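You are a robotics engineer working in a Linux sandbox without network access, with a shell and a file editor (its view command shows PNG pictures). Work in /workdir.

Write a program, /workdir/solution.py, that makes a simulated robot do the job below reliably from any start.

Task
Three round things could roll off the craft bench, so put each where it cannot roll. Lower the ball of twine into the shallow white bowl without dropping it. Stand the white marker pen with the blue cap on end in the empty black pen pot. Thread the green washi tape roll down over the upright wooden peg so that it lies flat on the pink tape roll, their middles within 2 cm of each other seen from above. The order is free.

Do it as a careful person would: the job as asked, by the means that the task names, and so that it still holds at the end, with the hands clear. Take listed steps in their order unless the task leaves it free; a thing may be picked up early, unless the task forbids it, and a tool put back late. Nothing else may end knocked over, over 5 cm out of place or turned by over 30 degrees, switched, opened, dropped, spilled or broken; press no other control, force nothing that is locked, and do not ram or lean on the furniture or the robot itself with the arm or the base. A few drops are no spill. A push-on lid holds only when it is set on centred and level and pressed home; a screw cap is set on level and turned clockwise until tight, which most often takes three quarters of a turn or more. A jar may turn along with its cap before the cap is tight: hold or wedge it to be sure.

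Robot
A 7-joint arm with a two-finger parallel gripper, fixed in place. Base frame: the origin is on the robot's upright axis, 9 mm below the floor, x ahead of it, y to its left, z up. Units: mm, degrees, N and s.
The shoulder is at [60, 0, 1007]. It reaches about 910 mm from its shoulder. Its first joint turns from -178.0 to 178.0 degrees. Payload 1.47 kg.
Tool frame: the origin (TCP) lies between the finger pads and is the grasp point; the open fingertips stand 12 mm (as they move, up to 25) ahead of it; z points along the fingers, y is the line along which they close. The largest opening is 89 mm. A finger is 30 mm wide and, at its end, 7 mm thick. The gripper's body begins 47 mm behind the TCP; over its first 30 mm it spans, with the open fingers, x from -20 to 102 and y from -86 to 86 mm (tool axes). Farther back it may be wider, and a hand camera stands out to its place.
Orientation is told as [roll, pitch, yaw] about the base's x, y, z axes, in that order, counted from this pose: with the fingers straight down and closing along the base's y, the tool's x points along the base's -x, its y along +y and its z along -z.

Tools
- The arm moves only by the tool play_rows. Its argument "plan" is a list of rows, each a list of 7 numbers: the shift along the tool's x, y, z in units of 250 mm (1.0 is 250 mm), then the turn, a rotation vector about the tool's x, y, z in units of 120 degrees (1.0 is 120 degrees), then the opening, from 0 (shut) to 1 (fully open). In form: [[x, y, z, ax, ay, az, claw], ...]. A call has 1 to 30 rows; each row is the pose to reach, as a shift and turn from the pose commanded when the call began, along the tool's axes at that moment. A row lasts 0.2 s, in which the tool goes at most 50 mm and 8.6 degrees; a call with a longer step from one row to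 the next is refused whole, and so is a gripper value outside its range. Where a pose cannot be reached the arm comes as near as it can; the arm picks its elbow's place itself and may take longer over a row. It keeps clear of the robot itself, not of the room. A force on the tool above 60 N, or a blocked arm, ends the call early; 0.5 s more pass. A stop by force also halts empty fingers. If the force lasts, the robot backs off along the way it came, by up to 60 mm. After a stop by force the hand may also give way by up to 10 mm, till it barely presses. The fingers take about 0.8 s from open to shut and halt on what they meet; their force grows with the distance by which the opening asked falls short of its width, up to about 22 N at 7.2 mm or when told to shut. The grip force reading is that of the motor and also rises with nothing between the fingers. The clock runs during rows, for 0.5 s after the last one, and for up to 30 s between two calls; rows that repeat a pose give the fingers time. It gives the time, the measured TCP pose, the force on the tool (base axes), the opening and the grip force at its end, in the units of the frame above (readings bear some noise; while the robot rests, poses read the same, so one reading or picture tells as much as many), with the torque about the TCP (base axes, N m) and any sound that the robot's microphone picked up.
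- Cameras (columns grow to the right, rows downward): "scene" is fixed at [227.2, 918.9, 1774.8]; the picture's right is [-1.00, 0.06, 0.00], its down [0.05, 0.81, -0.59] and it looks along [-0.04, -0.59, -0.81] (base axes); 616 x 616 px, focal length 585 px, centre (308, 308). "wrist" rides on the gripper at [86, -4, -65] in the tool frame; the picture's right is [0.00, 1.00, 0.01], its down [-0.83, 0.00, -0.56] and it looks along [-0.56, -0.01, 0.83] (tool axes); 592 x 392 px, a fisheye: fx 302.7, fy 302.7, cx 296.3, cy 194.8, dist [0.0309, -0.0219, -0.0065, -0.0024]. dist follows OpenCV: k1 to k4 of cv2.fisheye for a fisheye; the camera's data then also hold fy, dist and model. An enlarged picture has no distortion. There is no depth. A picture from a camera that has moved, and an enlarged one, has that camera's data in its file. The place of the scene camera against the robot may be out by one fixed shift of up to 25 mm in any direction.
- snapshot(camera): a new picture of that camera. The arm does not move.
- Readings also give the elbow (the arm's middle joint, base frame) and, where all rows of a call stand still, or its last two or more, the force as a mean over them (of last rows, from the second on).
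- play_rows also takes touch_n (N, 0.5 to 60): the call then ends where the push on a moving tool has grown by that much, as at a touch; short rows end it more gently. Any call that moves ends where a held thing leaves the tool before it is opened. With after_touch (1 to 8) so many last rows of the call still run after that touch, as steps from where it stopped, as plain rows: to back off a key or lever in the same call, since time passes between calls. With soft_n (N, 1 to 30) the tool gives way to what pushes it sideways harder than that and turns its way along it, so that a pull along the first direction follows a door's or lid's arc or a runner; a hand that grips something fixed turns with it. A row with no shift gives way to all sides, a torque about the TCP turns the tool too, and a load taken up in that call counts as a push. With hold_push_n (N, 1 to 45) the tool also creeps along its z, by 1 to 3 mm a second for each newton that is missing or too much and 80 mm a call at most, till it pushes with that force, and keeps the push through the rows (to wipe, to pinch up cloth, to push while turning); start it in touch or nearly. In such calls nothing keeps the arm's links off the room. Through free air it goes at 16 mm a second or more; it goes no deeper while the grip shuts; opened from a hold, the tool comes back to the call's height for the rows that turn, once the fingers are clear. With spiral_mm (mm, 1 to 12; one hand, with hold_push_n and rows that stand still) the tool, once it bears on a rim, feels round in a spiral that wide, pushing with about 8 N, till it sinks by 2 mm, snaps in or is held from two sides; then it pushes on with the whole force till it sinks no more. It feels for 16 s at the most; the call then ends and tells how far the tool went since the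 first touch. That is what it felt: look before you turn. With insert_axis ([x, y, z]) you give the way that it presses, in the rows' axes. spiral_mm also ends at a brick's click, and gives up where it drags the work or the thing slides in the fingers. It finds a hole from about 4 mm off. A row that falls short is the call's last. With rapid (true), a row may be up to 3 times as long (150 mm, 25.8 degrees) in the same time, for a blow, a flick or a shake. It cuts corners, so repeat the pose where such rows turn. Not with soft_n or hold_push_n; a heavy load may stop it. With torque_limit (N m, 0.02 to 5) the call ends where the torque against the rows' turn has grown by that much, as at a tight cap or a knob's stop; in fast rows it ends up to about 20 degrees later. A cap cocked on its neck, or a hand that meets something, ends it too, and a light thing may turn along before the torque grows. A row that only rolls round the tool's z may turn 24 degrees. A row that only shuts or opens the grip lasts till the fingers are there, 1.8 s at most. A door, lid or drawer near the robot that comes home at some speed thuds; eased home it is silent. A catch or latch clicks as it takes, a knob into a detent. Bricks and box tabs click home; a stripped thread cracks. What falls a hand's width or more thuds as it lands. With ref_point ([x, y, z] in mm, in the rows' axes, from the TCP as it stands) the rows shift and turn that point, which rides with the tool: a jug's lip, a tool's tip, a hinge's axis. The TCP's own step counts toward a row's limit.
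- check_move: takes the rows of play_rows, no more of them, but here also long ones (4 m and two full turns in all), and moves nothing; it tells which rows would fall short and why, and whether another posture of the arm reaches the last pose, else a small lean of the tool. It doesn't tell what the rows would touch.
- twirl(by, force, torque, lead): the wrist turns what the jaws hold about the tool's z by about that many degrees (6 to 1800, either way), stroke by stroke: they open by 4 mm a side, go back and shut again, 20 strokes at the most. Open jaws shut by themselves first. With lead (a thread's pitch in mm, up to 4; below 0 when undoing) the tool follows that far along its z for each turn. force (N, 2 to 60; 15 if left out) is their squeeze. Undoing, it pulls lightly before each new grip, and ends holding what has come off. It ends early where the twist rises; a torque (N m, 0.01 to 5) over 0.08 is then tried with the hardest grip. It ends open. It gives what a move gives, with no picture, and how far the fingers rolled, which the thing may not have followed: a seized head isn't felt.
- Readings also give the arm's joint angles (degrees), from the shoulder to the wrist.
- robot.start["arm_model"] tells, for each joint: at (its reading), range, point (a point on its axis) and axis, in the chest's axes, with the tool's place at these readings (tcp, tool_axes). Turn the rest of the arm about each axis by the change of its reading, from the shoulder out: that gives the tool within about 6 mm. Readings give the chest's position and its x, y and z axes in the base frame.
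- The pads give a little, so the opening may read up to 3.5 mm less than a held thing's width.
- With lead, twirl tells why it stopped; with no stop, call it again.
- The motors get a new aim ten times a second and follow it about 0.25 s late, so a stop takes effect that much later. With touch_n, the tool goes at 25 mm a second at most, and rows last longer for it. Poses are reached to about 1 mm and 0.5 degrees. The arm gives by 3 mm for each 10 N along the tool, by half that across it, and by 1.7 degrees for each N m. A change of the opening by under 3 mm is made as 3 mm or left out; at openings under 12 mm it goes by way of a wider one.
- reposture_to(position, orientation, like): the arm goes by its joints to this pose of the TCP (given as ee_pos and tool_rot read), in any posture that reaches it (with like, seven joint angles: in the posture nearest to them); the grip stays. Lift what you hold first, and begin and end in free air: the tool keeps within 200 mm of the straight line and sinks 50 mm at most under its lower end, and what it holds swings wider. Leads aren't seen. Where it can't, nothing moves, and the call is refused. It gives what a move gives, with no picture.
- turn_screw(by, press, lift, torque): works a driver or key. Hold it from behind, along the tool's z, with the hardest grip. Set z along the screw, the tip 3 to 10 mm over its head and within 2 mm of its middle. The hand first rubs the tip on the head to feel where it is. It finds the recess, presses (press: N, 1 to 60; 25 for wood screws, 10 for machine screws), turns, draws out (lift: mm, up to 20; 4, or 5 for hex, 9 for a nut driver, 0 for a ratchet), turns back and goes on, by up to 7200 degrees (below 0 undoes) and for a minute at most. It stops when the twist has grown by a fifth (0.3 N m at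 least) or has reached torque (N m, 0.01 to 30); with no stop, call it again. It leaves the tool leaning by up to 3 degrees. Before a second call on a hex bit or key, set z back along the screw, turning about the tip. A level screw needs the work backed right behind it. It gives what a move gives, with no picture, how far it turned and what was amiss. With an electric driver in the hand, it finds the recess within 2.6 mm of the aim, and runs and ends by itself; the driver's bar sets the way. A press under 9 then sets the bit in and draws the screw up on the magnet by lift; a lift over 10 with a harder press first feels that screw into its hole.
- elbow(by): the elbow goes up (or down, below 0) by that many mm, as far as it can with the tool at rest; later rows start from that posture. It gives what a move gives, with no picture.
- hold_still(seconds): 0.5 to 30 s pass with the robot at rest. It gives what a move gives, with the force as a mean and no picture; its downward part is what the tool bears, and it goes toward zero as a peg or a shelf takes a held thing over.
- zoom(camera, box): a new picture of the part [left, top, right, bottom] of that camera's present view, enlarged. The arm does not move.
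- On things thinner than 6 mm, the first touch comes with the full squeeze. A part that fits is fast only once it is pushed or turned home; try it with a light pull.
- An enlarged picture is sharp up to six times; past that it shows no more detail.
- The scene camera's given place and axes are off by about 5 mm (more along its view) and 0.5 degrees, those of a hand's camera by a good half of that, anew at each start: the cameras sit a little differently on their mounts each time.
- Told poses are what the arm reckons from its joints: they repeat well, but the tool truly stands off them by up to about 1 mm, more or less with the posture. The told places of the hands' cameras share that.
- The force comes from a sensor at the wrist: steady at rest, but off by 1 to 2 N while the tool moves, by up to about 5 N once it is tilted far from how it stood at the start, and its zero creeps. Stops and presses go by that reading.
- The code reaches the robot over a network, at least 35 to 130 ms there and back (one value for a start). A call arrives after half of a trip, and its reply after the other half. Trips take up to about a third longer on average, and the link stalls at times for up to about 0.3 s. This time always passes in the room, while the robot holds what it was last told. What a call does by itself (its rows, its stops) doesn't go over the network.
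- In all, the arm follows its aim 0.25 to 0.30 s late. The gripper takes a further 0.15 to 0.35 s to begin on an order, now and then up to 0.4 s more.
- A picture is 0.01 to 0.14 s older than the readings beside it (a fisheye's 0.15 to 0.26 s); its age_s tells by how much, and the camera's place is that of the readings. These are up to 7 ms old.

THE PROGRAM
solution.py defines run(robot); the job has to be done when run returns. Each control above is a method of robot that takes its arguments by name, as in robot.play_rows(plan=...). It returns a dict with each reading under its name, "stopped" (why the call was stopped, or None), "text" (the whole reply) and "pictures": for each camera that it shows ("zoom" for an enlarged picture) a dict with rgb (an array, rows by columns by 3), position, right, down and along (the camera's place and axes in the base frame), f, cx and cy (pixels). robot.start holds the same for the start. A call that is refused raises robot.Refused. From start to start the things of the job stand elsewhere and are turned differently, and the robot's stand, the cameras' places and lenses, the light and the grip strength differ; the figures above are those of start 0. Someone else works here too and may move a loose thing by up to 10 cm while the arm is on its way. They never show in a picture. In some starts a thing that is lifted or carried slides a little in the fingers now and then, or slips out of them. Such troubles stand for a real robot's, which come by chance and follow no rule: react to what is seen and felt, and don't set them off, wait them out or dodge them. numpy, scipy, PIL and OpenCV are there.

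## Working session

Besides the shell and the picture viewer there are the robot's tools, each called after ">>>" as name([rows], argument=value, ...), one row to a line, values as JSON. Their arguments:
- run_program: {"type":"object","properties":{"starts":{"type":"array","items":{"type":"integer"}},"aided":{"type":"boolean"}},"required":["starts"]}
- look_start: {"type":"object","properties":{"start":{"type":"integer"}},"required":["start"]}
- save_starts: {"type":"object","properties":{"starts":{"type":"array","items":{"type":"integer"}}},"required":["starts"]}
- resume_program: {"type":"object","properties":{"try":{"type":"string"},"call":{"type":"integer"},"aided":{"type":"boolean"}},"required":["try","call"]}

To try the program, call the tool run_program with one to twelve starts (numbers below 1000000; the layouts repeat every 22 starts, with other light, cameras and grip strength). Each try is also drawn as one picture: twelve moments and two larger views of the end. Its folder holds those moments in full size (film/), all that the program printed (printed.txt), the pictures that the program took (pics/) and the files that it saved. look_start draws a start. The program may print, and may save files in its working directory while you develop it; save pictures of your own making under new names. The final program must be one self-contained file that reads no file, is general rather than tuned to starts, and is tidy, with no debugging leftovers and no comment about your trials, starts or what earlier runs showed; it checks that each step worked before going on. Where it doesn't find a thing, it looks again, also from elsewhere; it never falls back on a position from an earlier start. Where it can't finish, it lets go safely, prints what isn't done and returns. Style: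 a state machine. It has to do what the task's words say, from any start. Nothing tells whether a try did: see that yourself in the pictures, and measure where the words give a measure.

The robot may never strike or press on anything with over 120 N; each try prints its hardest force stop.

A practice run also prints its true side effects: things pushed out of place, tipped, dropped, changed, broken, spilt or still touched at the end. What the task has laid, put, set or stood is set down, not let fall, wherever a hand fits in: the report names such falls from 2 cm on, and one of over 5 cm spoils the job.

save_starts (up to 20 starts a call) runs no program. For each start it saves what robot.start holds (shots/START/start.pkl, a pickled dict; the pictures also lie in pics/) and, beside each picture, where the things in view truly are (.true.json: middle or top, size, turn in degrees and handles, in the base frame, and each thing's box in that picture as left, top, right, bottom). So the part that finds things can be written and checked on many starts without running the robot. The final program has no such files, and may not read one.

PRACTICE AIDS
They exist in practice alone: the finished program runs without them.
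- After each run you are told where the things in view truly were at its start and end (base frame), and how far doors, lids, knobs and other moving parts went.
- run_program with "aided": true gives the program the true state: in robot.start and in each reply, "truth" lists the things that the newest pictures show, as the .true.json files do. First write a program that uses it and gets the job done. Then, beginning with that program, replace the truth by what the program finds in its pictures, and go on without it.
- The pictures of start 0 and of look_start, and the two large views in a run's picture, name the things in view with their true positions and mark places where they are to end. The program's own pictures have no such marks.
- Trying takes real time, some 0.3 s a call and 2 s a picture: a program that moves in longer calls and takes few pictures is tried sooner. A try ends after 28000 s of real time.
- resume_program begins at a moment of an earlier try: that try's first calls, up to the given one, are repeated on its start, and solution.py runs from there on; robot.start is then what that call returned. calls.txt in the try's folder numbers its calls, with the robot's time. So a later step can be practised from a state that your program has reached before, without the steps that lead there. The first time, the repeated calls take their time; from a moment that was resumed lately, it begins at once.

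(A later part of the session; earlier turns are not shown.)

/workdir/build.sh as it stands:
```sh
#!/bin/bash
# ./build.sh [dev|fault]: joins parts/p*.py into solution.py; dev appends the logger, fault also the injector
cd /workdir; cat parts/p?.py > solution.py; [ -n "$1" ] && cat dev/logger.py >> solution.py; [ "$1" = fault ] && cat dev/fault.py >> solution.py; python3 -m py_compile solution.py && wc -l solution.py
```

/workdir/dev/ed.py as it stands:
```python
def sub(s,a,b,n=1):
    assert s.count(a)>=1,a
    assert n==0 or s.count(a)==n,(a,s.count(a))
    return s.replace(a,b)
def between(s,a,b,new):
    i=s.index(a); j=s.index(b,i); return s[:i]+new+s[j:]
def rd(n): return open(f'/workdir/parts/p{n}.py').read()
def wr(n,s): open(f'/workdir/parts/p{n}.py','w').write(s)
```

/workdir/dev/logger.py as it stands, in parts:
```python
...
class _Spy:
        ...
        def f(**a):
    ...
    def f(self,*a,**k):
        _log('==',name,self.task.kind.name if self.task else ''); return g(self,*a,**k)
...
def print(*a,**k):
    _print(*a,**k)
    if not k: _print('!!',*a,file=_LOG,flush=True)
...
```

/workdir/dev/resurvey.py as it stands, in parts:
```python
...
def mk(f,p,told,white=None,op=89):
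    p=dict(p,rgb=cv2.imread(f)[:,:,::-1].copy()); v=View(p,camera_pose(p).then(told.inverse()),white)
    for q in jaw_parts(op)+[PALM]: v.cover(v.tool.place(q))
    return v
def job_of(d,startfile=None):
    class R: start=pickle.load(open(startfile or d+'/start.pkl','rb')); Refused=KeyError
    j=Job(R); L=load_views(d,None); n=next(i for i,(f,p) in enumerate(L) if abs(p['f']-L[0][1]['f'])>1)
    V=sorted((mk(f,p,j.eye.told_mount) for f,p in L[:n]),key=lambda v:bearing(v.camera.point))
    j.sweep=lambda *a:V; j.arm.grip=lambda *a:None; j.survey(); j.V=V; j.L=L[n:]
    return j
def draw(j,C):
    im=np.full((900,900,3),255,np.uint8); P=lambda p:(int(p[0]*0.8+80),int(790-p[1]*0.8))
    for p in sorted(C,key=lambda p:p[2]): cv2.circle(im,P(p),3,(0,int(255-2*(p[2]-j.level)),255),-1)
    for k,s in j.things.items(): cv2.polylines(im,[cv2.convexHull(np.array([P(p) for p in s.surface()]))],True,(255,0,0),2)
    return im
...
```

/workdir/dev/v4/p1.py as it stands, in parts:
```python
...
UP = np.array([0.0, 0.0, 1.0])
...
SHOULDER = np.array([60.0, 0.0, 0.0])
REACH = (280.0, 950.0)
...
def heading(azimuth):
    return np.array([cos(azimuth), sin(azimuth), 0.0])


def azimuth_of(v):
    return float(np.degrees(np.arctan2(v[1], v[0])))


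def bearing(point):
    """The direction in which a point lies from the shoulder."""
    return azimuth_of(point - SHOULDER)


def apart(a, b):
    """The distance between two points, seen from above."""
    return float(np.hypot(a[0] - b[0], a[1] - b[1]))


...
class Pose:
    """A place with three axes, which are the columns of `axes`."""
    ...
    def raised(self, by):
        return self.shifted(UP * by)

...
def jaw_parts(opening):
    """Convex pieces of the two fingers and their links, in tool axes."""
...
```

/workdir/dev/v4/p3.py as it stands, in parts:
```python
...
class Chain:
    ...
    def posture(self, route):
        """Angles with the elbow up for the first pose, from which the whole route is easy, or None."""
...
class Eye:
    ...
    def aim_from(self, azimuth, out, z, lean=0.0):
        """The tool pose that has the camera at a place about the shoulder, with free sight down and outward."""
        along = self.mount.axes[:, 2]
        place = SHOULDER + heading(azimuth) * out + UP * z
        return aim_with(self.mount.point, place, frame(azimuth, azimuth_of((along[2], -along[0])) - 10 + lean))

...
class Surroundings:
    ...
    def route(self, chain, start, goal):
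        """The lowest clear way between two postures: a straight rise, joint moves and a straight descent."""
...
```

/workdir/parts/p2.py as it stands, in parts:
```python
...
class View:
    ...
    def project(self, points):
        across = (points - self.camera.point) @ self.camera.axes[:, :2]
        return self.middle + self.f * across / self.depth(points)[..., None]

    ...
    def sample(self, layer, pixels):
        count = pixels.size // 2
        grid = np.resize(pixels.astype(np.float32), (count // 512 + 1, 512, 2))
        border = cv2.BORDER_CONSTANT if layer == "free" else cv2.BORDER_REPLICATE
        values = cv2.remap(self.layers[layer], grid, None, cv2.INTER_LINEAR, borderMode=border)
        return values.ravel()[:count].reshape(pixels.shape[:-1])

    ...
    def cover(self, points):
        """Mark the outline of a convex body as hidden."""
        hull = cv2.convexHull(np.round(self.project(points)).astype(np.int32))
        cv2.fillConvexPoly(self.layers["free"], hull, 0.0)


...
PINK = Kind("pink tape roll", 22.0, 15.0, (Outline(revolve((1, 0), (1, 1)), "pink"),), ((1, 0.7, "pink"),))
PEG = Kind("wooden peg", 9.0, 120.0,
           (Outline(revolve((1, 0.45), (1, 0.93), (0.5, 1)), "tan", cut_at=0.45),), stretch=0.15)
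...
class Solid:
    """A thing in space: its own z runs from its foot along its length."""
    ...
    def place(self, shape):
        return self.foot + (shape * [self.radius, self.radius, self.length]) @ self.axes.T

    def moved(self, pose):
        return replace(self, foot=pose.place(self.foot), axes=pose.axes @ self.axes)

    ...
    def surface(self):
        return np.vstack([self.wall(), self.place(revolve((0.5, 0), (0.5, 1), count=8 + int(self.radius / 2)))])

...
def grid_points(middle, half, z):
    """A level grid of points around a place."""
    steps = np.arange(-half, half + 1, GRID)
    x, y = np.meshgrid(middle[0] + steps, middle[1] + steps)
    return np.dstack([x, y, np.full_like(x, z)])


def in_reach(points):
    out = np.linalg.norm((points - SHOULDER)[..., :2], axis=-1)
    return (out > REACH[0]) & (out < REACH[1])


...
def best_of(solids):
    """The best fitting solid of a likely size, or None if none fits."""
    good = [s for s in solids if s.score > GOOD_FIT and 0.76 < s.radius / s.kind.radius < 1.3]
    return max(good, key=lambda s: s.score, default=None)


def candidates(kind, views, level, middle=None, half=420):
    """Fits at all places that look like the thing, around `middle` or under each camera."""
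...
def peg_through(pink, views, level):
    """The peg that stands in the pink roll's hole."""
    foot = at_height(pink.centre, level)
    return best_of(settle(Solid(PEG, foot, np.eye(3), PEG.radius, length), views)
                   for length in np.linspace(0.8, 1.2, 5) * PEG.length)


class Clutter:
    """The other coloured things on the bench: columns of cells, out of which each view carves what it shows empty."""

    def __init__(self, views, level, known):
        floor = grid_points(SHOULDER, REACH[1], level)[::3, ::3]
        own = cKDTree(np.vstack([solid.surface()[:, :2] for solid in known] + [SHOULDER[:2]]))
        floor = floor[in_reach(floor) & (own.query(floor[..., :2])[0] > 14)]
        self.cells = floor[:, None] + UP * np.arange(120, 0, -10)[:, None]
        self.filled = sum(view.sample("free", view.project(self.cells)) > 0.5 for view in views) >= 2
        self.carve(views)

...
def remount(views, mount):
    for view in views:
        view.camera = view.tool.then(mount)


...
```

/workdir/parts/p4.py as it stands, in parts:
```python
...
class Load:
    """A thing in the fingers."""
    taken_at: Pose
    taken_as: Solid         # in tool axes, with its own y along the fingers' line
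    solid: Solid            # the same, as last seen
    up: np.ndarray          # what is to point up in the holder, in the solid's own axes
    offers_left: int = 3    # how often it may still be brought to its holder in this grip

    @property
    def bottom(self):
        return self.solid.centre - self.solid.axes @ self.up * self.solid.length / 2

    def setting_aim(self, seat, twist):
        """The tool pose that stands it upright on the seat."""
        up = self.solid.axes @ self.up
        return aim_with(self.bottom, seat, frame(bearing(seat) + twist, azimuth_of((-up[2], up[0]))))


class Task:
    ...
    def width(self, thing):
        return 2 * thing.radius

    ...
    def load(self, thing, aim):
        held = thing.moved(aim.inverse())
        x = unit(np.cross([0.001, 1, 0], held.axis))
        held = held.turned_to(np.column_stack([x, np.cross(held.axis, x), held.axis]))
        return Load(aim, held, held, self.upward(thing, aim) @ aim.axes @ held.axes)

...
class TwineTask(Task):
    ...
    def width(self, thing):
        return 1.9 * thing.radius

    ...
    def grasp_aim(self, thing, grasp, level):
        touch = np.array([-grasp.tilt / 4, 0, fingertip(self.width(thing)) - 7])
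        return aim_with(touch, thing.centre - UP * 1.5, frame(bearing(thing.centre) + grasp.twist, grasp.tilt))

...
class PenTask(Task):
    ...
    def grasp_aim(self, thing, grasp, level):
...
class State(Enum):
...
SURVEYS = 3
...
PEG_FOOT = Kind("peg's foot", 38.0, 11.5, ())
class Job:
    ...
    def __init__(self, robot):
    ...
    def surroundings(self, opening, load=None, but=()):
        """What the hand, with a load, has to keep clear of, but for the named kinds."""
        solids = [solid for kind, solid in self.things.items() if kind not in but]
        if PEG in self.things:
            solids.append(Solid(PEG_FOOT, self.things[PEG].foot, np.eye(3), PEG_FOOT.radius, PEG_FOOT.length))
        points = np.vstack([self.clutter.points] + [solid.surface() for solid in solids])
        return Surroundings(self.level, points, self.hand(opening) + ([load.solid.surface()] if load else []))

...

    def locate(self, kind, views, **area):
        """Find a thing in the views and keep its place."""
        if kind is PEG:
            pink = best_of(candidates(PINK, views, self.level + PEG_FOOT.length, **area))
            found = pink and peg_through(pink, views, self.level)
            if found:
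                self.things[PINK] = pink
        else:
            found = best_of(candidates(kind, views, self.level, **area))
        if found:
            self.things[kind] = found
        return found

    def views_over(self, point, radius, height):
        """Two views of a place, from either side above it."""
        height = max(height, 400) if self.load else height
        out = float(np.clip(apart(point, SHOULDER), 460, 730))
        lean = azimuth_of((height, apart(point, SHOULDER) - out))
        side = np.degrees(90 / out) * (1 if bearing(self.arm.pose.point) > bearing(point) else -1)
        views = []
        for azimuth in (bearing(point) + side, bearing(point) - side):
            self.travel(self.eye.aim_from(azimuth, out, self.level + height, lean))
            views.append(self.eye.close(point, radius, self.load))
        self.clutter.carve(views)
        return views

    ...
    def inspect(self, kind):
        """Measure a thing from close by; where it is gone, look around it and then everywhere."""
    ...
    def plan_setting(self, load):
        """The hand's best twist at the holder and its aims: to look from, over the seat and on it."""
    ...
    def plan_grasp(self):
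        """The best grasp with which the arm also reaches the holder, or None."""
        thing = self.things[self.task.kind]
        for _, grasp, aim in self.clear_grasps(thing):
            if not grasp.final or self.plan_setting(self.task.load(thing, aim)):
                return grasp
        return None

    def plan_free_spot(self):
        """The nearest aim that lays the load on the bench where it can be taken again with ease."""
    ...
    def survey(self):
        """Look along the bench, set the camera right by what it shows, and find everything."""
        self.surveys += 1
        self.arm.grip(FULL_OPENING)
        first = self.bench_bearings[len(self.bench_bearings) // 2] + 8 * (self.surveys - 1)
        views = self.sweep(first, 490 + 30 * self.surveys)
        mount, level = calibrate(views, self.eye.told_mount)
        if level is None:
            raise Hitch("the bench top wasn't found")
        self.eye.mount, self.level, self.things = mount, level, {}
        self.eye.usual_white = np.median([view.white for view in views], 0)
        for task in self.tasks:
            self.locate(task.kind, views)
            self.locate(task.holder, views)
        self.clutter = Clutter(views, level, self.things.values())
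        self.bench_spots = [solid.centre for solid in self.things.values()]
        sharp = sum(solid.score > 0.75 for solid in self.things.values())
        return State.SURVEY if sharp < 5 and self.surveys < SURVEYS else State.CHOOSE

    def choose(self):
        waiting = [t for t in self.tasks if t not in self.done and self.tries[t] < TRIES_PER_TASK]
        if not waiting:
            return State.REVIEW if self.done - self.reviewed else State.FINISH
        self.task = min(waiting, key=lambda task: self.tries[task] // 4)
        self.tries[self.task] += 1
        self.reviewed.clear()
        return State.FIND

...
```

```bash
cd /workdir && cat > dev/plan2.py <<'E'
exec(open('/workdir/dev/resurvey.py').read())
NOC=type('C',(),dict(points=np.zeros((0,3))))
def attempt(j,task,th):
    T=dict(j.things); j.task=task; j.things[task.kind]=th; ch=j.arm.chain; note=''
    try:
        for k in range(2):
            g=j.plan_grasp()
            if not g: return 'FAIL noway'+note,None
            aim=task.grasp_aim(th,g,j.level); ld=task.load(th,aim); q=ch.posture([aim.raised(task.hover),aim])
            out=float(np.clip(apart(th.centre,SHOULDER),460,730)); q0=ch.posture([j.eye.aim_from(bearing(th.centre)+9,out,j.level+300,azimuth_of((300,apart(th.centre,SHOULDER)-out)))])
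            if q0 is None: return 'FAIL look',None
            j.surroundings(task.width(th)+task.spare).route(ch,q0,q); j.things.pop(task.kind)
            if g.final: break
            j.load=ld; j.arm.reading=dict(j.arm.reading,opening=task.width(th)); a2=j.plan_free_spot(); j.load=None; note+=' aside'; j.things[task.kind]=th=ld.solid.moved(a2)
        else: return 'FAIL still',None
        tw,aims=j.plan_setting(ld); j.surroundings(task.width(th),ld).route(ch,q,ch.posture(aims))
        return 'ok'+note,ld.solid.moved(aims[2])
    except Hitch as h: return 'FAIL '+str(h)+note,None
    finally: j.things=T
def one(d):
    j=job_of(d); C=j.clutter; res=Counter(); fails=[]
    for task in j.tasks:
        th=j.things[task.kind]; o=cKDTree(np.vstack([x.surface() for k,x in j.things.items() if k is not task.kind]+[Solid(PEG_FOOT,j.things[PEG].foot,np.eye(3),38,11).surface()])[:,:2])
        for az in range(0,360,30):
            s=th.moved(Pose(heading(az+bearing(th.centre))*(98 if az%60==0 else 75),np.eye(3)))
            if o.query(s.surface()[:,:2])[0].min()<10 or apart(s.centre,SHOULDER)<385: continue
            r,_=attempt(j,task,s)
            if 'FAIL' in r:
                j.clutter=NOC; r2,_=attempt(j,task,s); j.clutter=C
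                fails.append(f'{task.kind.name[:4]} az{az} r{apart(s.centre,SHOULDER):.0f} near{o.query(s.surface()[:,:2])[0].min():.0f} {r} / {r2}')
            res[r]+=1
        r,end=attempt(j,task,th)
        if end is None: fails.append('BASE '+task.kind.name+r)
        else: j.things[task.kind]=end
    return int(d.split('start')[1])%22,res,fails
from multiprocessing import Pool
tot=Counter()
for n,res,fails in Pool(2).imap(one,sorted(glob.glob('runs/02[48]_*'))):
    tot+=res
    if fails: print(n,fails,flush=True)
print(tot)
E
time python3 dev/plan2.py
```

```text
13 ['gree az0 r826 near121 FAIL noway / FAIL noway']
14 ['ball az0 r712 near41 FAIL noway / ok']multiprocessing.pool.RemoteTraceback: 
"""
Traceback (most recent call last):
  File "/workdir/dev/plan2.py", line 27, in one
    r,_=attempt(j,task,s)
        ~~~~~~~^^^^^^^^^^
  File "/workdir/dev/plan2.py", line 7, in attempt
    g=j.plan_grasp()
  File "<string>", line 1353, in plan_grasp
  File "<string>", line 1310, in plan_setting
  File "<string>", line 1305, in clears_holder
KeyError: Kind(name='pen pot', radius=40.0, length=98.0, outlines=(Outline(shape=array([[ 1.,  0.,  0.],
       [ 1.,  0.,  0.],
       [ 1.,  0.,  0.],
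       [ 1.,  0.,  0.],
       [ 1.,  1.,  0.],
       [ 1.,  1.,  0.],
       [ 1.,  1.,  0.],
       [ 0.,  1.,  0.],
       [ 0.,  1.,  0.],
       [ 0.,  1.,  0.],
       [ 0.,  1.,  0.],
       [-0.,  1.,  0.],
       [-0.,  1.,  0.],
       [-0.,  1.,  0.],
       [-1.,  1.,  0.],
       [-1.,  1.,  0.],
       [-1.,  1.,  0.],
       [-1.,  0.,  0.],
       [-1.,  0.,  0.],
       [-1.,  0.,  0.],
       [-1.,  0.,  0.],
       [-1., -0.,  0.],
       [-1., -0.,  0.],
       [-1., -0.,  0.],
       [-1., -1.,  0.],
       [-1., -1.,  0.],
       [-1., -1.,  0.],
       [-0., -1.,  0.],
       [-0., -1.,  0.],
       [-0., -1.,  0.],
       [-0., -1.,  0.],
       [ 0., -1.,  0.],
       [ 0., -1.,  0.],
       [ 0., -1.,  0.],
       [ 1., -1.,  0.],
       [ 1., -1.,  0.],
       [ 1., -1.,  0.],
       [ 1., -0.,  0.],
       [ 1., -0.,  0.],
       [ 1., -0.,  0.],
       [ 1.,  0.,  1.],
       [ 1.,  0.,  1.],
       [ 1.,  0.,  1.],
       [ 1.,  0.,  1.],
       [ 1.,  1.,  1.],
       [ 1.,  1.,  1.],
       [ 1.,  1.,  1.],
       [ 0.,  1.,  1.],
       [ 0.,  1.,  1.],
       [ 0.,  1.,  1.],
       [ 0.,  1.,  1.],
       [-0.,  1.,  1.],
       [-0.,  1.,  1.],
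       [-0.,  1.,  1.],
       [-1.,  1.,  1.],
       [-1.,  1.,  1.],
       [-1.,  1.,  1.],
       [-1.,  0.,  1.],
       [-1.,  0.,  1.],
       [-1.,  0.,  1.],
       [-1.,  0.,  1.],
       [-1., -0.,  1.],
       [-1., -0.,  1.],
       [-1., -0.,  1.],
       [-1., -1.,  1.],
       [-1., -1.,  1.],
       [-1., -1.,  1.],
       [-0., -1.,  1.],
       [-0., -1.,  1.],
       [-0., -1.,  1.],
       [-0., -1.,  1.],
       [ 0., -1.,  1.],
       [ 0., -1.,  1.],
       [ 0., -1.,  1.],
       [ 1., -1.,  1.],
       [ 1., -1.,  1.],
       [ 1., -1.,  1.],
       [ 1., -0.,  1.],
       [ 1., -0.,  1.],
       [ 1., -0.,  1.],
       [ 1.,  0.,  1.],
       [ 1.,  0.,  1.],
       [ 1.,  0.,  1.],
       [ 1.,  0.,  1.],
       [ 1.,  1.,  1.],
       [ 1.,  1.,  1.],
       [ 1.,  1.,  1.],
       [ 0.,  1.,  1.],
       [ 0.,  1.,  1.],
       [ 0.,  1.,  1.],
       [ 0.,  1.,  1.],
       [-0.,  1.,  1.],
       [-0.,  1.,  1.],
       [-0.,  1.,  1.],
       [-1.,  1.,  1.],
       [-1.,  1.,  1.],
       [-1.,  1.,  1.],
       [-1.,  0.,  1.],
       [-1.,  0.,  1.],
       [-1.,  0.,  1.],
       [-1.,  0.,  1.],
       [-1., -0.,  1.],
       [-1., -0.,  1.],
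       [-1., -0.,  1.],
       [-1., -1.,  1.],
       [-1., -1.,  1.],
       [-1., -1.,  1.],
       [-0., -1.,  1.],
       [-0., -1.,  1.],
       [-0., -1.,  1.],
       [-0., -1.,  1.],
       [ 0., -1.,  1.],
       [ 0., -1.,  1.],
       [ 0., -1.,  1.],
       [ 1., -1.,  1.],
       [ 1., -1.,  1.],
       [ 1., -1.,  1.],
       [ 1., -0.,  1.],
       [ 1., -0.,  1.],
       [ 1., -0.,  1.]]), layer='black', sign=1, cut_at=inf),), rings=((1, 1, 'black'), (0.97, 0.03, 'black')), stretch=0.02)
"""

The above exception was the direct cause of the following exception:

Traceback (most recent call last):
  File "/workdir/dev/plan2.py", line 38, in <module>
    for n,res,fails in Pool(2).imap(one,sorted(glob.glob('runs/02[48]_*'))):
                       ~~~~~~~~~~~~^^^^^^^^^^^^^^^^^^^^^^^^^^^^^^^^^^^^^^^^
KeyError: Kind(name='pen pot', radius=40.0, length=98.0, outlines=(Outline(shape=array([[ 1.,  0.,  0.],
       [ 1.,  0.,  0.],
       [ 1.,  0.,  0.],
       [ 1.,  0.,  0.],
       [ 1.,  1.,  0.],
       [ 1.,  1.,  0.],
       [ 1.,  1.,  0.],
       [ 0.,  1.,  0.],
       [ 0.,  1.,  0.],
       [ 0.,  1.,  0.],
       [ 0.,  1.,  0.],
       [-0.,  1.,  0.],
       [-0.,  1.,  0.],
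       [-0.,  1.,  0.],
       [-1.,  1.,  0.],
       [-1.,  1.,  0.],
       [-1.,  1.,  0.],
       [-1.,  0.,  0.],
       [-1.,  0.,  0.],
       [-1.,  0.,  0.],
       [-1.,  0.,  0.],
       [-1., -0.,  0.],
       [-1., -0.,  0.],
       [-1., -0.,  0.],
       [-1., -1.,  0.],
       [-1., -1.,  0.],
       [-1., -1.,  0.],
       [-0., -1.,  0.],
       [-0., -1.,  0.],
       [-0., -1.,  0.],
       [-0., -1.,  0.],
       [ 0., -1.,  0.],
       [ 0., -1.,  0.],
       [ 0., -1.,  0.],
       [ 1., -1.,  0.],
       [ 1., -1.,  0.],
       [ 1., -1.,  0.],
       [ 1., -0.,  0.],
       [ 1., -0.,  0.],
       [ 1., -0.,  0.],
       [ 1.,  0.,  1.],
       [ 1.,  0.,  1.],
       [ 1.,  0.,  1.],
       [ 1.,  0.,  1.],
       [ 1.,  1.,  1.],
       [ 1.,  1.,  1.],
       [ 1.,  1.,  1.],
       [ 0.,  1.,  1.],
       [ 0.,  1.,  1.],
       [ 0.,  1.,  1.],
       [ 0.,  1.,  1.],
       [-0.,  1.,  1.],
       [-0.,  1.,  1.],
       [-0.,  1.,  1.],
       [-1.,  1.,  1.],
       [-1.,  1.,  1.],
       [-1.,  1.,  1.],
       [-1.,  0.,  1.],
       [-1.,  0.,  1.],
       [-1.,  0.,  1.],
       [-1.,  0.,  1.],
       [-1., -0.,  1.],
       [-1., -0.,  1.],
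       [-1., -0.,  1.],
       [-1., -1.,  1.],
       [-1., -1.,  1.],
       [-1., -1.,  1.],
       [-0., -1.,  1.],
       [-0., -1.,  1.],
       [-0., -1.,  1.],
       [-0., -1.,  1.],
       [ 0., -1.,  1.],
       [ 0., -1.,  1.],
       [ 0., -1.,  1.],
       [ 1., -1.,  1.],
       [ 1., -1.,  1.],
       [ 1., -1.,  1.],
       [ 1., -0.,  1.],
       [ 1., -0.,  1.],
       [ 1., -0.,  1.],
       [ 1.,  0.,  1.],
       [ 1.,  0.,  1.],
       [ 1.,  0.,  1.],
       [ 1.,  0.,  1.],
       [ 1.,  1.,  1.],
       [ 1.,  1.,  1.],
       [ 1.,  1.,  1.],
       [ 0.,  1.,  1.],
       [ 0.,  1.,  1.],
       [ 0.,  1.,  1.],
       [ 0.,  1.,  1.],
       [-0.,  1.,  1.],
       [-0.,  1.,  1.],
       [-0.,  1.,  1.],
       [-1.,  1.,  1.],
       [-1.,  1.,  1.],
       [-1.,  1.,  1.],
       [-1.,  0.,  1.],
       [-1.,  0.,  1.],
       [-1.,  0.,  1.],
       [-1.,  0.,  1.],
       [-1., -0.,  1.],
       [-1., -0.,  1.],
       [-1., -0.,  1.],
       [-1., -1.,  1.],
       [-1., -1.,  1.],
       [-1., -1.,  1.],
       [-0., -1.,  1.],
       [-0., -1.,  1.],
       [-0., -1.,  1.],
       [-0., -1.,  1.],
       [ 0., -1.,  1.],
       [ 0., -1.,  1.],
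       [ 0., -1.,  1.],
       [ 1., -1.,  1.],
       [ 1., -1.,  1.],
       [ 1., -1.,  1.],
       [ 1., -0.,  1.],
       [ 1., -0.,  1.],
       [ 1., -0.,  1.]]), layer='black', sign=1, cut_at=inf),), rings=((1, 1, 'black'), (0.97, 0.03, 'black')), stretch=0.02)

real	1m50.317s
user	3m32.511s
sys	0m2.767s
```

```bash
cd /workdir && for f in runs/02[4-9]*/log.txt runs/03[2-4]*/log.txt; do awk -v f=$f '/== choose/{exit} /== survey/{s++} /locate/{ if ($0~/None/) o=o" "$2$3"None"; else {x=$NF; sub("s","",x); if (x<0.7) o=o" "$2$3 x} } END{ if (o!=""||s>1) print f,s,o }' $f; done | sed 's/runs.//; s/.log.txt//'; grep "locate pen pot" runs/024_start1005/log.txt
```

```text
024_start1008 1  penpotNone
024_start1010 2 
    locate pen pot pen pot c[159.  639.1 874.7] ax[  0   0 100] r41.0 l98.6 s1.00
    locate pen pot pen pot c[158.8 639.2 874.8] ax[  0   0 100] r41.1 l98.7 s1.00
```

```bash
cd /workdir && python3 - <<'E'
exec(open('dev/ed.py').read())
s=rd(2)
s=between(s,'    def __init__(self, views, level, known):','    @property\n    def points','''    def __init__(self, views, level):
        floor = grid_points(SHOULDER, REACH[1], level)[::3, ::3]
        self.cells = floor[in_reach(floor)][:, None] + UP * np.arange(120, 0, -10)[:, None]
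        self.filled = sum(view.sample("free", view.project(self.cells)) > 0.5 for view in views) >= 2
        self.carve(views)

    def keep(self, which):
        filled = self.filled & which
        self.cells, self.filled = self.cells[filled.any(1)], filled[filled.any(1)]

    def carve(self, views):
        for view in views:
            pixels = view.project(self.cells)
            self.keep((view.sample("painted", pixels) > 0.3) | (view.sample("free", pixels) <= 0.5))

    def leave_out(self, solid):
        self.keep(cKDTree(solid.surface()[:, :2]).query(self.cells[..., :2])[0] > 14)

''')
wr(2,s)
s=rd(4)
s=between(s,'    def locate(self, kind, views, **area):','    def views_over','''    def locate(self, kind, views, **area):
        """Find a thing in the views and keep its place; the peg is found by its pink roll."""
        if kind is PEG:
            pink = best_of(candidates(PINK, views, self.level + PEG_FOOT.length, **area))
            found = [pink and peg_through(pink, views, self.level), pink]
        else:
            found = [best_of(candidates(kind, views, self.level, **area))]
        if all(found):
            for solid in found:
                self.things[solid.kind] = solid
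                self.clutter.leave_out(solid)
        return found[0]

''')
s=between(s,'        self.eye.mount, self.level, self.things = mount, level, {}','    def choose','''        self.eye.mount, self.eye.usual_white = mount, np.median([view.white for view in views], 0)
        self.level, self.clutter, self.things = level, Clutter(views, level), {}
        missing = [kind for task in self.tasks for kind in (task.kind, task.holder) if not self.locate(kind, views)]
        self.bench_spots = [solid.centre for solid in self.things.values()]
        if sum(solid.score > 0.75 for solid in self.things.values()) < 5 and self.surveys < SURVEYS:
            return State.SURVEY
        for kind in missing:
            self.inspect(kind)
        return State.CHOOSE

''')
wr(4,s)
p=open('dev/resurvey.py').read().replace("j.survey();","j.inspect=lambda k:None; j.survey();"); open('dev/resurvey.py','w').write(p)
p=open('dev/plan2.py').read().replace("sorted(glob.glob('runs/02[48]_*'))","[d.replace('024_start1008','026_start1030') for d in sorted(glob.glob('runs/02[48]_*'))]"); open('dev/plan2.py','w').write(p)
E
./build.sh dev; time python3 dev/plan2.py 2>&1 | cut -c1-260 | head -30
```

```text
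1648 solution.py
13 ['gree az0 r826 near121 FAIL noway / FAIL noway']
14 ['ball az0 r712 near41 FAIL noway / ok']
19 ['mark az0 r770 near162 FAIL noway / FAIL noway']
Counter({'ok': 621, 'ok aside': 12, 'FAIL noway': 3})
real	3m45.396s
user	6m58.151s
sys	0m5.185s
```

>>> run_program(starts=[583013])

```text
start 583013: the program ran to its end; ended at 266 s after 208 calls; force stops 0; side effects: none; picture: runs/035_start583013/film.png
truly, at the start (base frame, mm): ball of twine middle [566.0, 234.0, 758.0], turned 147.0 degrees; bead dish middle [685.0, 155.0, 743.0], turned 64.0 degrees; marker pen middle [424.0, 392.0, 736.0], turned -4.0 degrees; pen pot middle [289.0, 581.0, 776.0], turned 10.0 degrees; washi tape roll middle [430.0, 628.0, 734.0], turned 101.0 degrees; washi tape roll middle [437.0, 544.0, 746.0], turned -28.0 degrees
truly, at the end (base frame, mm): ball of twine middle [684.0, 155.0, 764.0], turned 91.0 degrees; bead dish middle [684.0, 156.0, 743.0], turned 64.0 degrees; marker pen middle [288.0, 583.0, 799.0], turned 43.0 degrees; pen pot middle [289.0, 581.0, 776.0], turned 10.0 degrees; washi tape roll middle [436.0, 539.0, 760.0], turned 97.0 degrees; washi tape roll middle [438.0, 544.0, 746.0], turned -28.0 degrees; blue blending brush middle [737.0, 261.0, 764.0], turned -101.0 degrees; red blending brush middle [811.0, 241.0, 764.0], turned -37.0 degrees; green card middle [881.0, 202.0, 728.0], turned -54.0 degrees; end of the washi roll middle [689.0, 366.0, 735.0], turned -51.0 degrees; folded card front middle [977.0, 85.0, 754.0], turned to 31.0 degrees (shut 0.0, open 180.0); washi tape roll middle [696.0, 390.0, 734.0], turned -51.0 degrees; folded card middle [982.0, 79.0, 728.0], turned -49.0 degrees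; green blending brush middle [857.0, 366.0, 764.0], turned -8.0 degrees; gift tag middle [929.0, 321.0, 728.0], turned 33.0 degrees
truly, parts that move: folded card front turns from 0 (shut) to 180 (open) degrees: 31 at the start, 31 to 31 on the way, 31 at the end; blue ink pad lid turns from 0 (shut) to 178 (open) degrees: -0 at the start, -0 to -0 on the way, -0 at the end; red ink pad lid turns from 0 (shut) to 178 (open) degrees: -0 at the start, -0 to -0 on the way, -0 at the end
APPROACH: the marker pen is no longer where it was
ball of twine: in its place
green tape roll: in its place
marker pen: in its place
```

```bash
cd /workdir && cat > /tmp/n5.py <<'E'
exec(open('/workdir/dev/resurvey.py').read())
ims=[]
for d in ('runs/035_start583013','runs/028_start2006'):
    j=job_of(d); a=draw(j,j.clutter.points)
    V=[mk(f,p,j.eye.told_mount,j.eye.usual_white) for f,p in j.L if p['position'][2]>j.level+285]; remount(V,j.eye.mount)
    for v in V:
        for op in (20,45,60):
            for q in jaw_parts(op): v.cover(v.tool.place(q))
    j.clutter.carve(V); ims+=[a,draw(j,j.clutter.points)]
cv2.imwrite('view/f.png',cv2.resize(np.hstack([i[100:800,200:] for i in ims]),None,fx=.55,fy=.55,interpolation=cv2.INTER_AREA))
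E
python3 /tmp/n5.py
```

```text
(no output)
```

View /workdir/view/f.png

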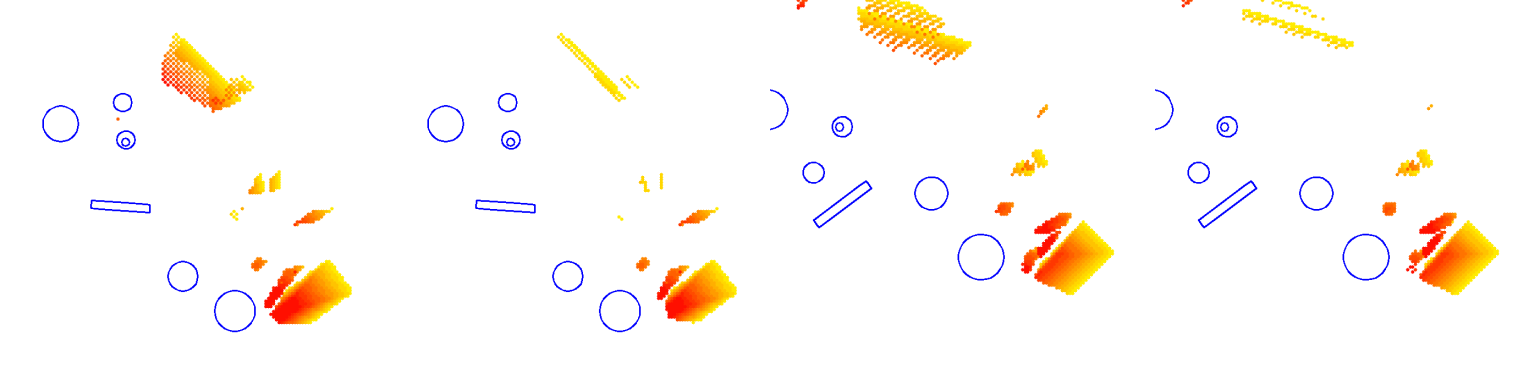

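```bash
cd /workdir && cat build.sh && ./build.sh && wc -l solution.py && awk 'length>120{print FILENAME": "FNR": "length}' solution.py; python3 -m pyflakes solution.py 2>&1 | head; sed -n 1,420p solution.py
```

```text
#!/bin/bash
# ./build.sh [dev|fault]: joins parts/p*.py into solution.py; dev appends the logger, fault also the injector
cd /workdir; cat parts/p?.py > solution.py; [ -n "$1" ] && cat dev/logger.py >> solution.py; [ "$1" = fault ] && cat dev/fault.py >> solution.py; python3 -m py_compile solution.py && wc -l solution.py
1557 solution.py
1557 solution.py
python3.13: No module named pyflakes
"""Put the twine in the bowl, the marker in the pen pot and the green tape roll on the peg.

Things are found and measured by fitting their outlines in enlarged pictures of the hand camera.
A state machine then takes each thing, carries it, sets it down by touch and checks the result.
Lengths are in mm and angles in degrees.
"""
from collections import Counter
from copy import copy
from dataclasses import dataclass, replace
from enum import Enum, auto
from itertools import product

import cv2
import numpy as np
from scipy import ndimage
from scipy.optimize import least_squares
from scipy.spatial import ConvexHull, cKDTree
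from scipy.spatial.transform import Rotation

# ---------------------------------------------------------------- geometry

UP = np.array([0.0, 0.0, 1.0])
TOOL_DOWN = np.diag([-1.0, 1.0, -1.0])
SHOULDER = np.array([60.0, 0.0, 0.0])
REACH = (280.0, 950.0)
FULL_OPENING = 89.0
FINGER_HALF_WIDTH = 15.0


def sin(degrees):
    return np.sin(np.radians(degrees))


def cos(degrees):
    return np.cos(np.radians(degrees))


def wrap(degrees):
    return (degrees + 180.0) % 360.0 - 180.0


def unit(v):
    return v / np.maximum(np.linalg.norm(v, axis=-1, keepdims=True), 1e-9)


def heading(azimuth):
    return np.array([cos(azimuth), sin(azimuth), 0.0])


def azimuth_of(v):
    return float(np.degrees(np.arctan2(v[1], v[0])))


def bearing(point):
    """The direction in which a point lies from the shoulder."""
    return azimuth_of(point - SHOULDER)


def apart(a, b):
    """The distance between two points, seen from above."""
    return float(np.hypot(a[0] - b[0], a[1] - b[1]))


def at_height(point, z):
    return np.array([point[0], point[1], z], float)


def turn(vector):
    return Rotation.from_rotvec(vector, degrees=True).as_matrix()


def frame(azimuth, tilt):
    """Axes with a level y, whose z leans from straight down toward the azimuth by tilt."""
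    z = heading(azimuth) * sin(tilt) - UP * cos(tilt)
    x = heading(azimuth) * cos(tilt) + UP * sin(tilt)
    return np.column_stack([x, np.cross(z, x), z])


@dataclass(frozen=True, eq=False)
class Pose:
    """A place with three axes, which are the columns of `axes`."""
    point: np.ndarray
    axes: np.ndarray

    @property
    def ahead(self):
        """The level direction of its x; for the tool, that is the camera's side."""
        return heading(azimuth_of(self.axes[:, 0]))

    def place(self, points):
        return self.point + points @ self.axes.T

    def then(self, other):
        return Pose(self.place(other.point), self.axes @ other.axes)

    def inverse(self):
        return Pose(-self.point @ self.axes, self.axes.T)

    def shifted(self, by):
        return Pose(self.point + by, self.axes)

    def raised(self, by):
        return self.shifted(UP * by)

    def swung(self, by):
        """Shifted, and turned as far as the arm swings about the shoulder with that shift."""
        return Pose(self.point + by, turn(UP * (bearing(self.point + by) - bearing(self.point))) @ self.axes)

    def way_to(self, other):
        """The shift and the rotation vector, in its own axes, that lead to another pose."""
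        way = self.inverse().then(other)
        return way.point, Rotation.from_matrix(way.axes).as_rotvec(degrees=True)

    def is_near(self, other, distance, angle):
        shift, twist = self.way_to(other)
        return np.linalg.norm(shift) < distance and np.linalg.norm(twist) < angle


def aim_with(tool_point, place, axes):
    """The tool pose that brings a point which rides with the tool to a place."""
    return Pose(place - axes @ tool_point, axes)


def steps_along(route, stride, swing=6.0):
    """Poses at most a stride and a swing apart that lead in straight lines through the route."""
    steps = []
    for a, b in zip(route, route[1:]):
        shift, twist = a.way_to(b)
        count = int(np.ceil(max(np.linalg.norm(shift) / stride, np.linalg.norm(twist) / swing, 1)))
        steps += [a.then(Pose(shift * t, turn(twist * t))) for t in np.arange(1, count + 1) / count]
    return steps


def revolve(*profile, count=40):
    """Points on rings about z, one ring for each (radius, height)."""
    a = np.arange(count) * 360.0 / count
    return np.vstack([np.column_stack([r * cos(a), r * sin(a), np.full(count, float(h))])
                      for r, h in profile])


def corners(xs, ys, zs):
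    return np.array(list(product(xs, ys, zs)), float)


def fingertip(opening):
    """How far the fingertips stand ahead of the TCP; they swing on parallel links."""
    return float(np.sqrt(54.7 ** 2 - (opening / 2 - 9.5) ** 2) - 30.0)


def jaw_parts(opening):
    """Convex pieces of the two fingers and their links, in tool axes."""
    y, z = opening / 2, fingertip(opening)
    plate = corners((-16, 16), (y, y + 7), (z - 40, z))
    back = corners((-8, 8), (y + 5, y + 14), (z - 50, z - 8))
    outline = [(y + 2, z - 42), (y + 17, z - 42), (y + 42, z - 78), (y + 40, z - 86), (16, -52)]
    links = np.array([(x, a, b) for x in (-13, 13) for a, b in outline])
    return [part * [1, side, 1] for side in (-1, 1) for part in (plate, back, links)]


def wrist_parts(mount):
    """Convex pieces of the gripper's body, its camera and the wrist, in tool axes."""
    camera = mount.place(corners((-15, 15), (-15, 15), (-32, 0)))
    return [np.vstack([corners((-24, 24), (-52, 52), [-47]), corners((-38, 38), (-52, 52), [-160])]),
            corners((-57, -30), (-18, 18), (-126, -84)),
            np.vstack([camera, corners([30], (-6, 6), (-135, -118))]),
            revolve((45, -160), (55, -195), (115, -215), (122, -290), count=12)]


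PALM = corners((-26, 26), (-52, 52), (-80, -47))


# ---------------------------------------------------------------- pictures

def ramp(values, low, high):
    return np.clip((values - low) / (high - low), 0, 1).astype(np.float32)


def log_colours(rgb):
    """How red, how yellow and how light each pixel is."""
    log = np.log(cv2.GaussianBlur(rgb.astype(np.float32), (0, 0), 0.9) + 8)
    return log[..., 0] - log[..., 1], log[..., 1] - log[..., 2], log.mean(2)


def bench_colour(rgb, usual=None):
    """The commonest light, pale colour of a picture, near the usual one if that is known."""
    r, y, l = (cv2.blur(a, (5, 5))[::3, ::3].ravel() for a in log_colours(rgb))
    strange = 0 if usual is None else np.hypot(r - usual[0], y - usual[1]) / 0.05
    bins = np.linspace(-0.25, 0.25, 51)
    counts = np.histogram2d(r, y, (bins, bins), weights=np.exp(4 * (l - l.max()) - strange ** 2))[0]
    i, j = np.unravel_index(ndimage.gaussian_filter(counts, 1.2).argmax(), counts.shape)
    nearest = np.argsort(np.hypot(r - bins[i] - 0.005, y - bins[j] - 0.005))[:len(r) // 8]
    return [float(np.median(values[nearest])) for values in (r, y, l)]


def colour_layers(rgb, white):
    """How strongly each pixel shows each colour, measured against the given white."""
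    red, yellow, light = (values - zero for values, zero in zip(log_colours(rgb), white))
    vivid = np.hypot(red, yellow)
    layers = {
        "free": np.ones_like(light),
        "light": light,
        "white": ramp(light, -0.5, -0.3) * ramp(-vivid, -0.08, -0.04),
        "black": ramp(-light, 0.35, 1.05) * ramp(-vivid, -0.35, -0.18),
        "green": ramp(np.minimum(-red, yellow), 0.04, 0.2),
        "blue": ramp(np.minimum(-yellow, 0.25 - 2 * red), 0.08, 0.32),
        "pink": ramp(np.minimum(red - yellow, 1.5 * red), 0.08, 0.3) * ramp(-red, -0.8, -0.6),
        "tan": ramp(np.minimum(yellow, 2.5 * red + 0.03), 0.05, 0.19),
        "china": np.clip(6 * (red + yellow), -0.8, 0.8) * ramp(-vivid, -0.2, -0.1) + 2 * light,
    }
    layers["painted"] = np.max([layers["green"], layers["blue"], ramp(red - yellow, 0.2, 0.4)], 0)
    return layers


def camera_pose(picture):
    return Pose(np.array(picture["position"], float),
                np.column_stack([picture["right"], picture["down"], picture["along"]]))


class View:
    """An undistorted picture with its camera's place; `free` marks what the hand doesn't cover."""

    def __init__(self, picture, tool, usual_white=None):
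        self.rgb = np.asarray(picture["rgb"])
        self.camera = camera_pose(picture)
        self.tool = tool
        self.f = float(picture["f"])
        self.middle = np.array([picture["cx"], picture["cy"]], float) - 0.5
        self.white = bench_colour(self.rgb, usual_white)
        self.layers = colour_layers(self.rgb, self.white)

    def depth(self, points):
        return np.maximum((points - self.camera.point) @ self.camera.axes[:, 2], 5.0)

    def project(self, points):
        across = (points - self.camera.point) @ self.camera.axes[:, :2]
        return self.middle + self.f * across / self.depth(points)[..., None]

    def rays(self, pixels):
        across = (pixels - self.middle) / self.f
        return unit(across @ self.camera.axes[:, :2].T + self.camera.axes[:, 2])

    def on_level(self, pixels, level):
        rays = self.rays(pixels)
        return self.camera.point + rays * (level - self.camera.point[2]) / rays[:, 2:]

    def sample(self, layer, pixels):
        count = pixels.size // 2
        grid = np.resize(pixels.astype(np.float32), (count // 512 + 1, 512, 2))
        border = cv2.BORDER_CONSTANT if layer == "free" else cv2.BORDER_REPLICATE
        values = cv2.remap(self.layers[layer], grid, None, cv2.INTER_LINEAR, borderMode=border)
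        return values.ravel()[:count].reshape(pixels.shape[:-1])

    def share(self, layer, points):
        """How much of a colour those of the points show that aren't hidden."""
        pixels = self.project(points)
        free = self.sample("free", pixels)
        return float(np.sum(self.sample(layer, pixels) * free) / max(free.sum(), 1))

    def cover(self, points):
        """Mark the outline of a convex body as hidden."""
        hull = cv2.convexHull(np.round(self.project(points)).astype(np.int32))
        cv2.fillConvexPoly(self.layers["free"], hull, 0.0)


def shared_details(first, second):
    """The pixels at which two views show the same details."""
    sift = cv2.SIFT_create(contrastThreshold=0.02)
    (keys_a, codes_a), (keys_b, codes_b) = (
        sift.detectAndCompute(cv2.cvtColor(v.rgb, cv2.COLOR_RGB2GRAY), v.layers["free"].astype(np.uint8))
        for v in (first, second))
    matches = cv2.BFMatcher(crossCheck=True).match(codes_a, codes_b) if keys_a and keys_b else []
    return (np.reshape([keys_a[m.queryIdx].pt for m in matches], (-1, 2)) - 0.25,
            np.reshape([keys_b[m.trainIdx].pt for m in matches], (-1, 2)) - 0.25)


def detail_heights(first, second, pixels_a, pixels_b):
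    """The height at which each pair of rays meets, or nan where the two pass each other by."""
    a, b = first.rays(pixels_a), second.rays(pixels_b)
    base, normal = second.camera.point - first.camera.point, np.cross(a, b)
    drop = -a[:, 2] * np.sum(np.cross(base, b) * normal, 1) / np.maximum(np.sum(normal ** 2, 1), 1e-9)
    meet = (np.abs(unit(normal) @ base) < 7) & (drop > 250) & (drop < 750)
    return np.where(meet, first.camera.point[2] - drop, np.nan)


# ---------------------------------------------------------------- things

@dataclass(frozen=True, eq=False)
class Outline:
    """A convex piece whose border shows as an edge in one colour layer."""
    shape: np.ndarray
    layer: str
    sign: int = 1               # -1 where the colour lies outside the border
    cut_at: float = np.inf      # the height at which the piece runs on with no edge


@dataclass(frozen=True, eq=False)
class Kind:
    """A round thing's look. Its shapes are in units of its radius and its length."""
    name: str
    radius: float               # a usual size, from which the search spreads
    length: float
    outlines: tuple
    rings: tuple = ()           # circles by which it is spotted: (radius, height, colour layer)
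    stretch: float = 0.01       # how freely the length varies against the radius


TWINE = Kind("ball of twine", 36.5, 70.0,
             (Outline(revolve((0.62, 0), (0.82, 0.07), (0.94, 0.22), (1, 0.5), (0.94, 0.78),
                              (0.82, 0.93), (0.62, 1)), "tan"),),
             ((1, 0.5, "tan"),))
BOWL = Kind("white bowl", 49.5, 35.0, (Outline(revolve((1, 0.95)), "china"),), ((1, 0.95, "china"),))
PEN = Kind("marker pen", 9.0, 135.0,
           (Outline(revolve((1, 0.66), (0.95, 0.975), (0.65, 1)), "blue", cut_at=0.66),
            Outline(revolve((0.92, 0), (0.92, 0.055)), "blue", cut_at=0.055)))
POT = Kind("pen pot", 40.0, 98.0,
           (Outline(revolve((0.97, 0), (1, 0.95), (1, 0.99)), "black"),),
           ((1, 1, "black"), (0.97, 0.03, "black")), 0.02)
ROLL = Kind("green tape roll", 22.0, 15.0,
            (Outline(revolve((1, 0), (1, 1)), "green"), Outline(revolve((0.72, 1)), "green", -1)),
            ((1, 0.7, "green"),))
PINK = Kind("pink tape roll", 22.0, 15.0, (Outline(revolve((1, 0), (1, 1)), "pink"),), ((1, 0.7, "pink"),))
PEG = Kind("wooden peg", 9.0, 120.0,
           (Outline(revolve((1, 0.45), (1, 0.93), (0.5, 1)), "tan", cut_at=0.45),), stretch=0.15)
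PAD = np.array([(side * (11.7 + (4 - inset) * cos(a)), y, z)
                for y, inset in ((44.5, 0.4), (46.5, 0), (50.7, 0)) for side in (-1, 1)
                for a in (0, 30, 60, 90) for z in (8 + (4 - inset) * sin(a), -13)])
OPEN_FINGERS = Kind("fingers", 1.0, 1.0,
                    tuple(Outline(PAD * [1, side, 1], "light", -1, -13) for side in (-1, 1)))


@dataclass(frozen=True, eq=False)
class Solid:
    """A thing in space: its own z runs from its foot along its length."""
    kind: Kind
    foot: np.ndarray
    axes: np.ndarray
    radius: float
    length: float
    score: float = 0.0

    @property
    def axis(self):
        return self.axes[:, 2]

    @property
    def centre(self):
        return self.foot + self.axis * self.length / 2

    @property
    def top(self):
        return self.foot + self.axis * self.length

    @property
    def lying(self):
        return abs(self.axis[2]) < 0.7

    @property
    def extent(self):
        return max(self.radius, self.length / 2)

    def place(self, shape):
        return self.foot + (shape * [self.radius, self.radius, self.length]) @ self.axes.T

    def moved(self, pose):
        return replace(self, foot=pose.place(self.foot), axes=pose.axes @ self.axes)

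    def turned_to(self, axes):
        return replace(self, foot=self.centre - axes[:, 2] * self.length / 2, axes=axes)

    def wall(self):
        rings = [(1, h) for h in np.linspace(0, 1, 2 + int(self.length / 10))]
        return self.place(revolve(*rings, count=8 + int(self.radius / 2)))

    def surface(self):
        return np.vstack([self.wall(), self.place(revolve((0.5, 0), (0.5, 1), count=8 + int(self.radius / 2)))])

    def changed(self, by):
        """Shifted (3), turned about its centre (2), scaled (1) and stretched (1), in its own axes."""
        axes = self.axes @ turn([by[3], by[4], 0])
        foot = self.centre + self.axes @ by[:3] - axes[:, 2] * self.length / 2
        return replace(self, foot=foot, axes=axes, radius=self.radius * np.exp(by[5]),
                       length=self.length * np.exp(by[5] + by[6]))


def outline_edges(view, solid, outline, reach):
    """Points along one outline, their normals, the way to the nearest edge and its strength."""
    shape, layer, sign = outline.shape, outline.layer, outline.sign
    pixels = view.project(solid.place(shape))
    hull = cv2.convexHull(pixels.astype(np.float32), returnPoints=False).ravel()
    hull = np.append(hull, hull[0])
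    run = np.append(0, np.cumsum(np.linalg.norm(np.diff(pixels[hull], axis=0), axis=1)))
    count = int(np.clip(run[-1] / 3, 12, 160))
    stops = (np.arange(count) + 0.5) * run[-1] / count
    points = np.column_stack([np.interp(stops, run, shape[hull, k]) for k in range(3)])
    side = np.clip(np.searchsorted(run, stops), 1, len(hull) - 1)
    normals = unit(pixels[hull[side]] - pixels[hull[side - 1]])[:, ::-1] * [1, -1]
    spots = view.project(solid.place(points))
    normals *= np.sign(np.sum(normals * (spots - spots.mean(0))))
    size = float(np.median(view.depth(solid.place(points)))) / view.f
    step = max(0.5, 0.15 / size, reach / size / 24)
    span = max(reach / size, 2.5)
    offsets = np.arange(-np.ceil(span / step) - 4, np.ceil(span / step) + 5) * step
    lines = spots[:, None] + normals[:, None] * offsets[:, None]
    slope = -sign * 5 * ndimage.gaussian_filter1d(view.sample(layer, lines), 2, axis=1, order=1)
    free = ndimage.minimum_filter1d(view.sample("free", lines), 9, axis=1) > 0.9
    slope *= free
    best = np.argmax(slope[:, 1:-1] * np.exp(-(offsets[1:-1] / span) ** 2), 1) + 1
    before, peak, after = (slope[np.arange(count), best + k] for k in (-1, 0, 1))
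    refine = np.clip((after - before) / np.maximum(2 * (2 * peak - before - after), 1e-6), -1, 1)
    edged = np.abs(points[:, 2] - outline.cut_at) > 1e-6
    seen = edged & free[:, len(offsets) // 2]
    way = (offsets[best] + refine * step) * size
    return points[seen], normals[seen] * size, way[seen], ramp(peak, 0.08, 0.25)[seen], size, edged.sum()


def fit(solid, views, slack, reaches=(10, 6, 4, 2.5, 1.5, 1.5)):
    """Move a solid onto its edges in the views. `slack` tells how far each of its values may go.

    The score of the result is the share of its outline that lies on edges."""
    slack = np.asarray(slack, float)
```

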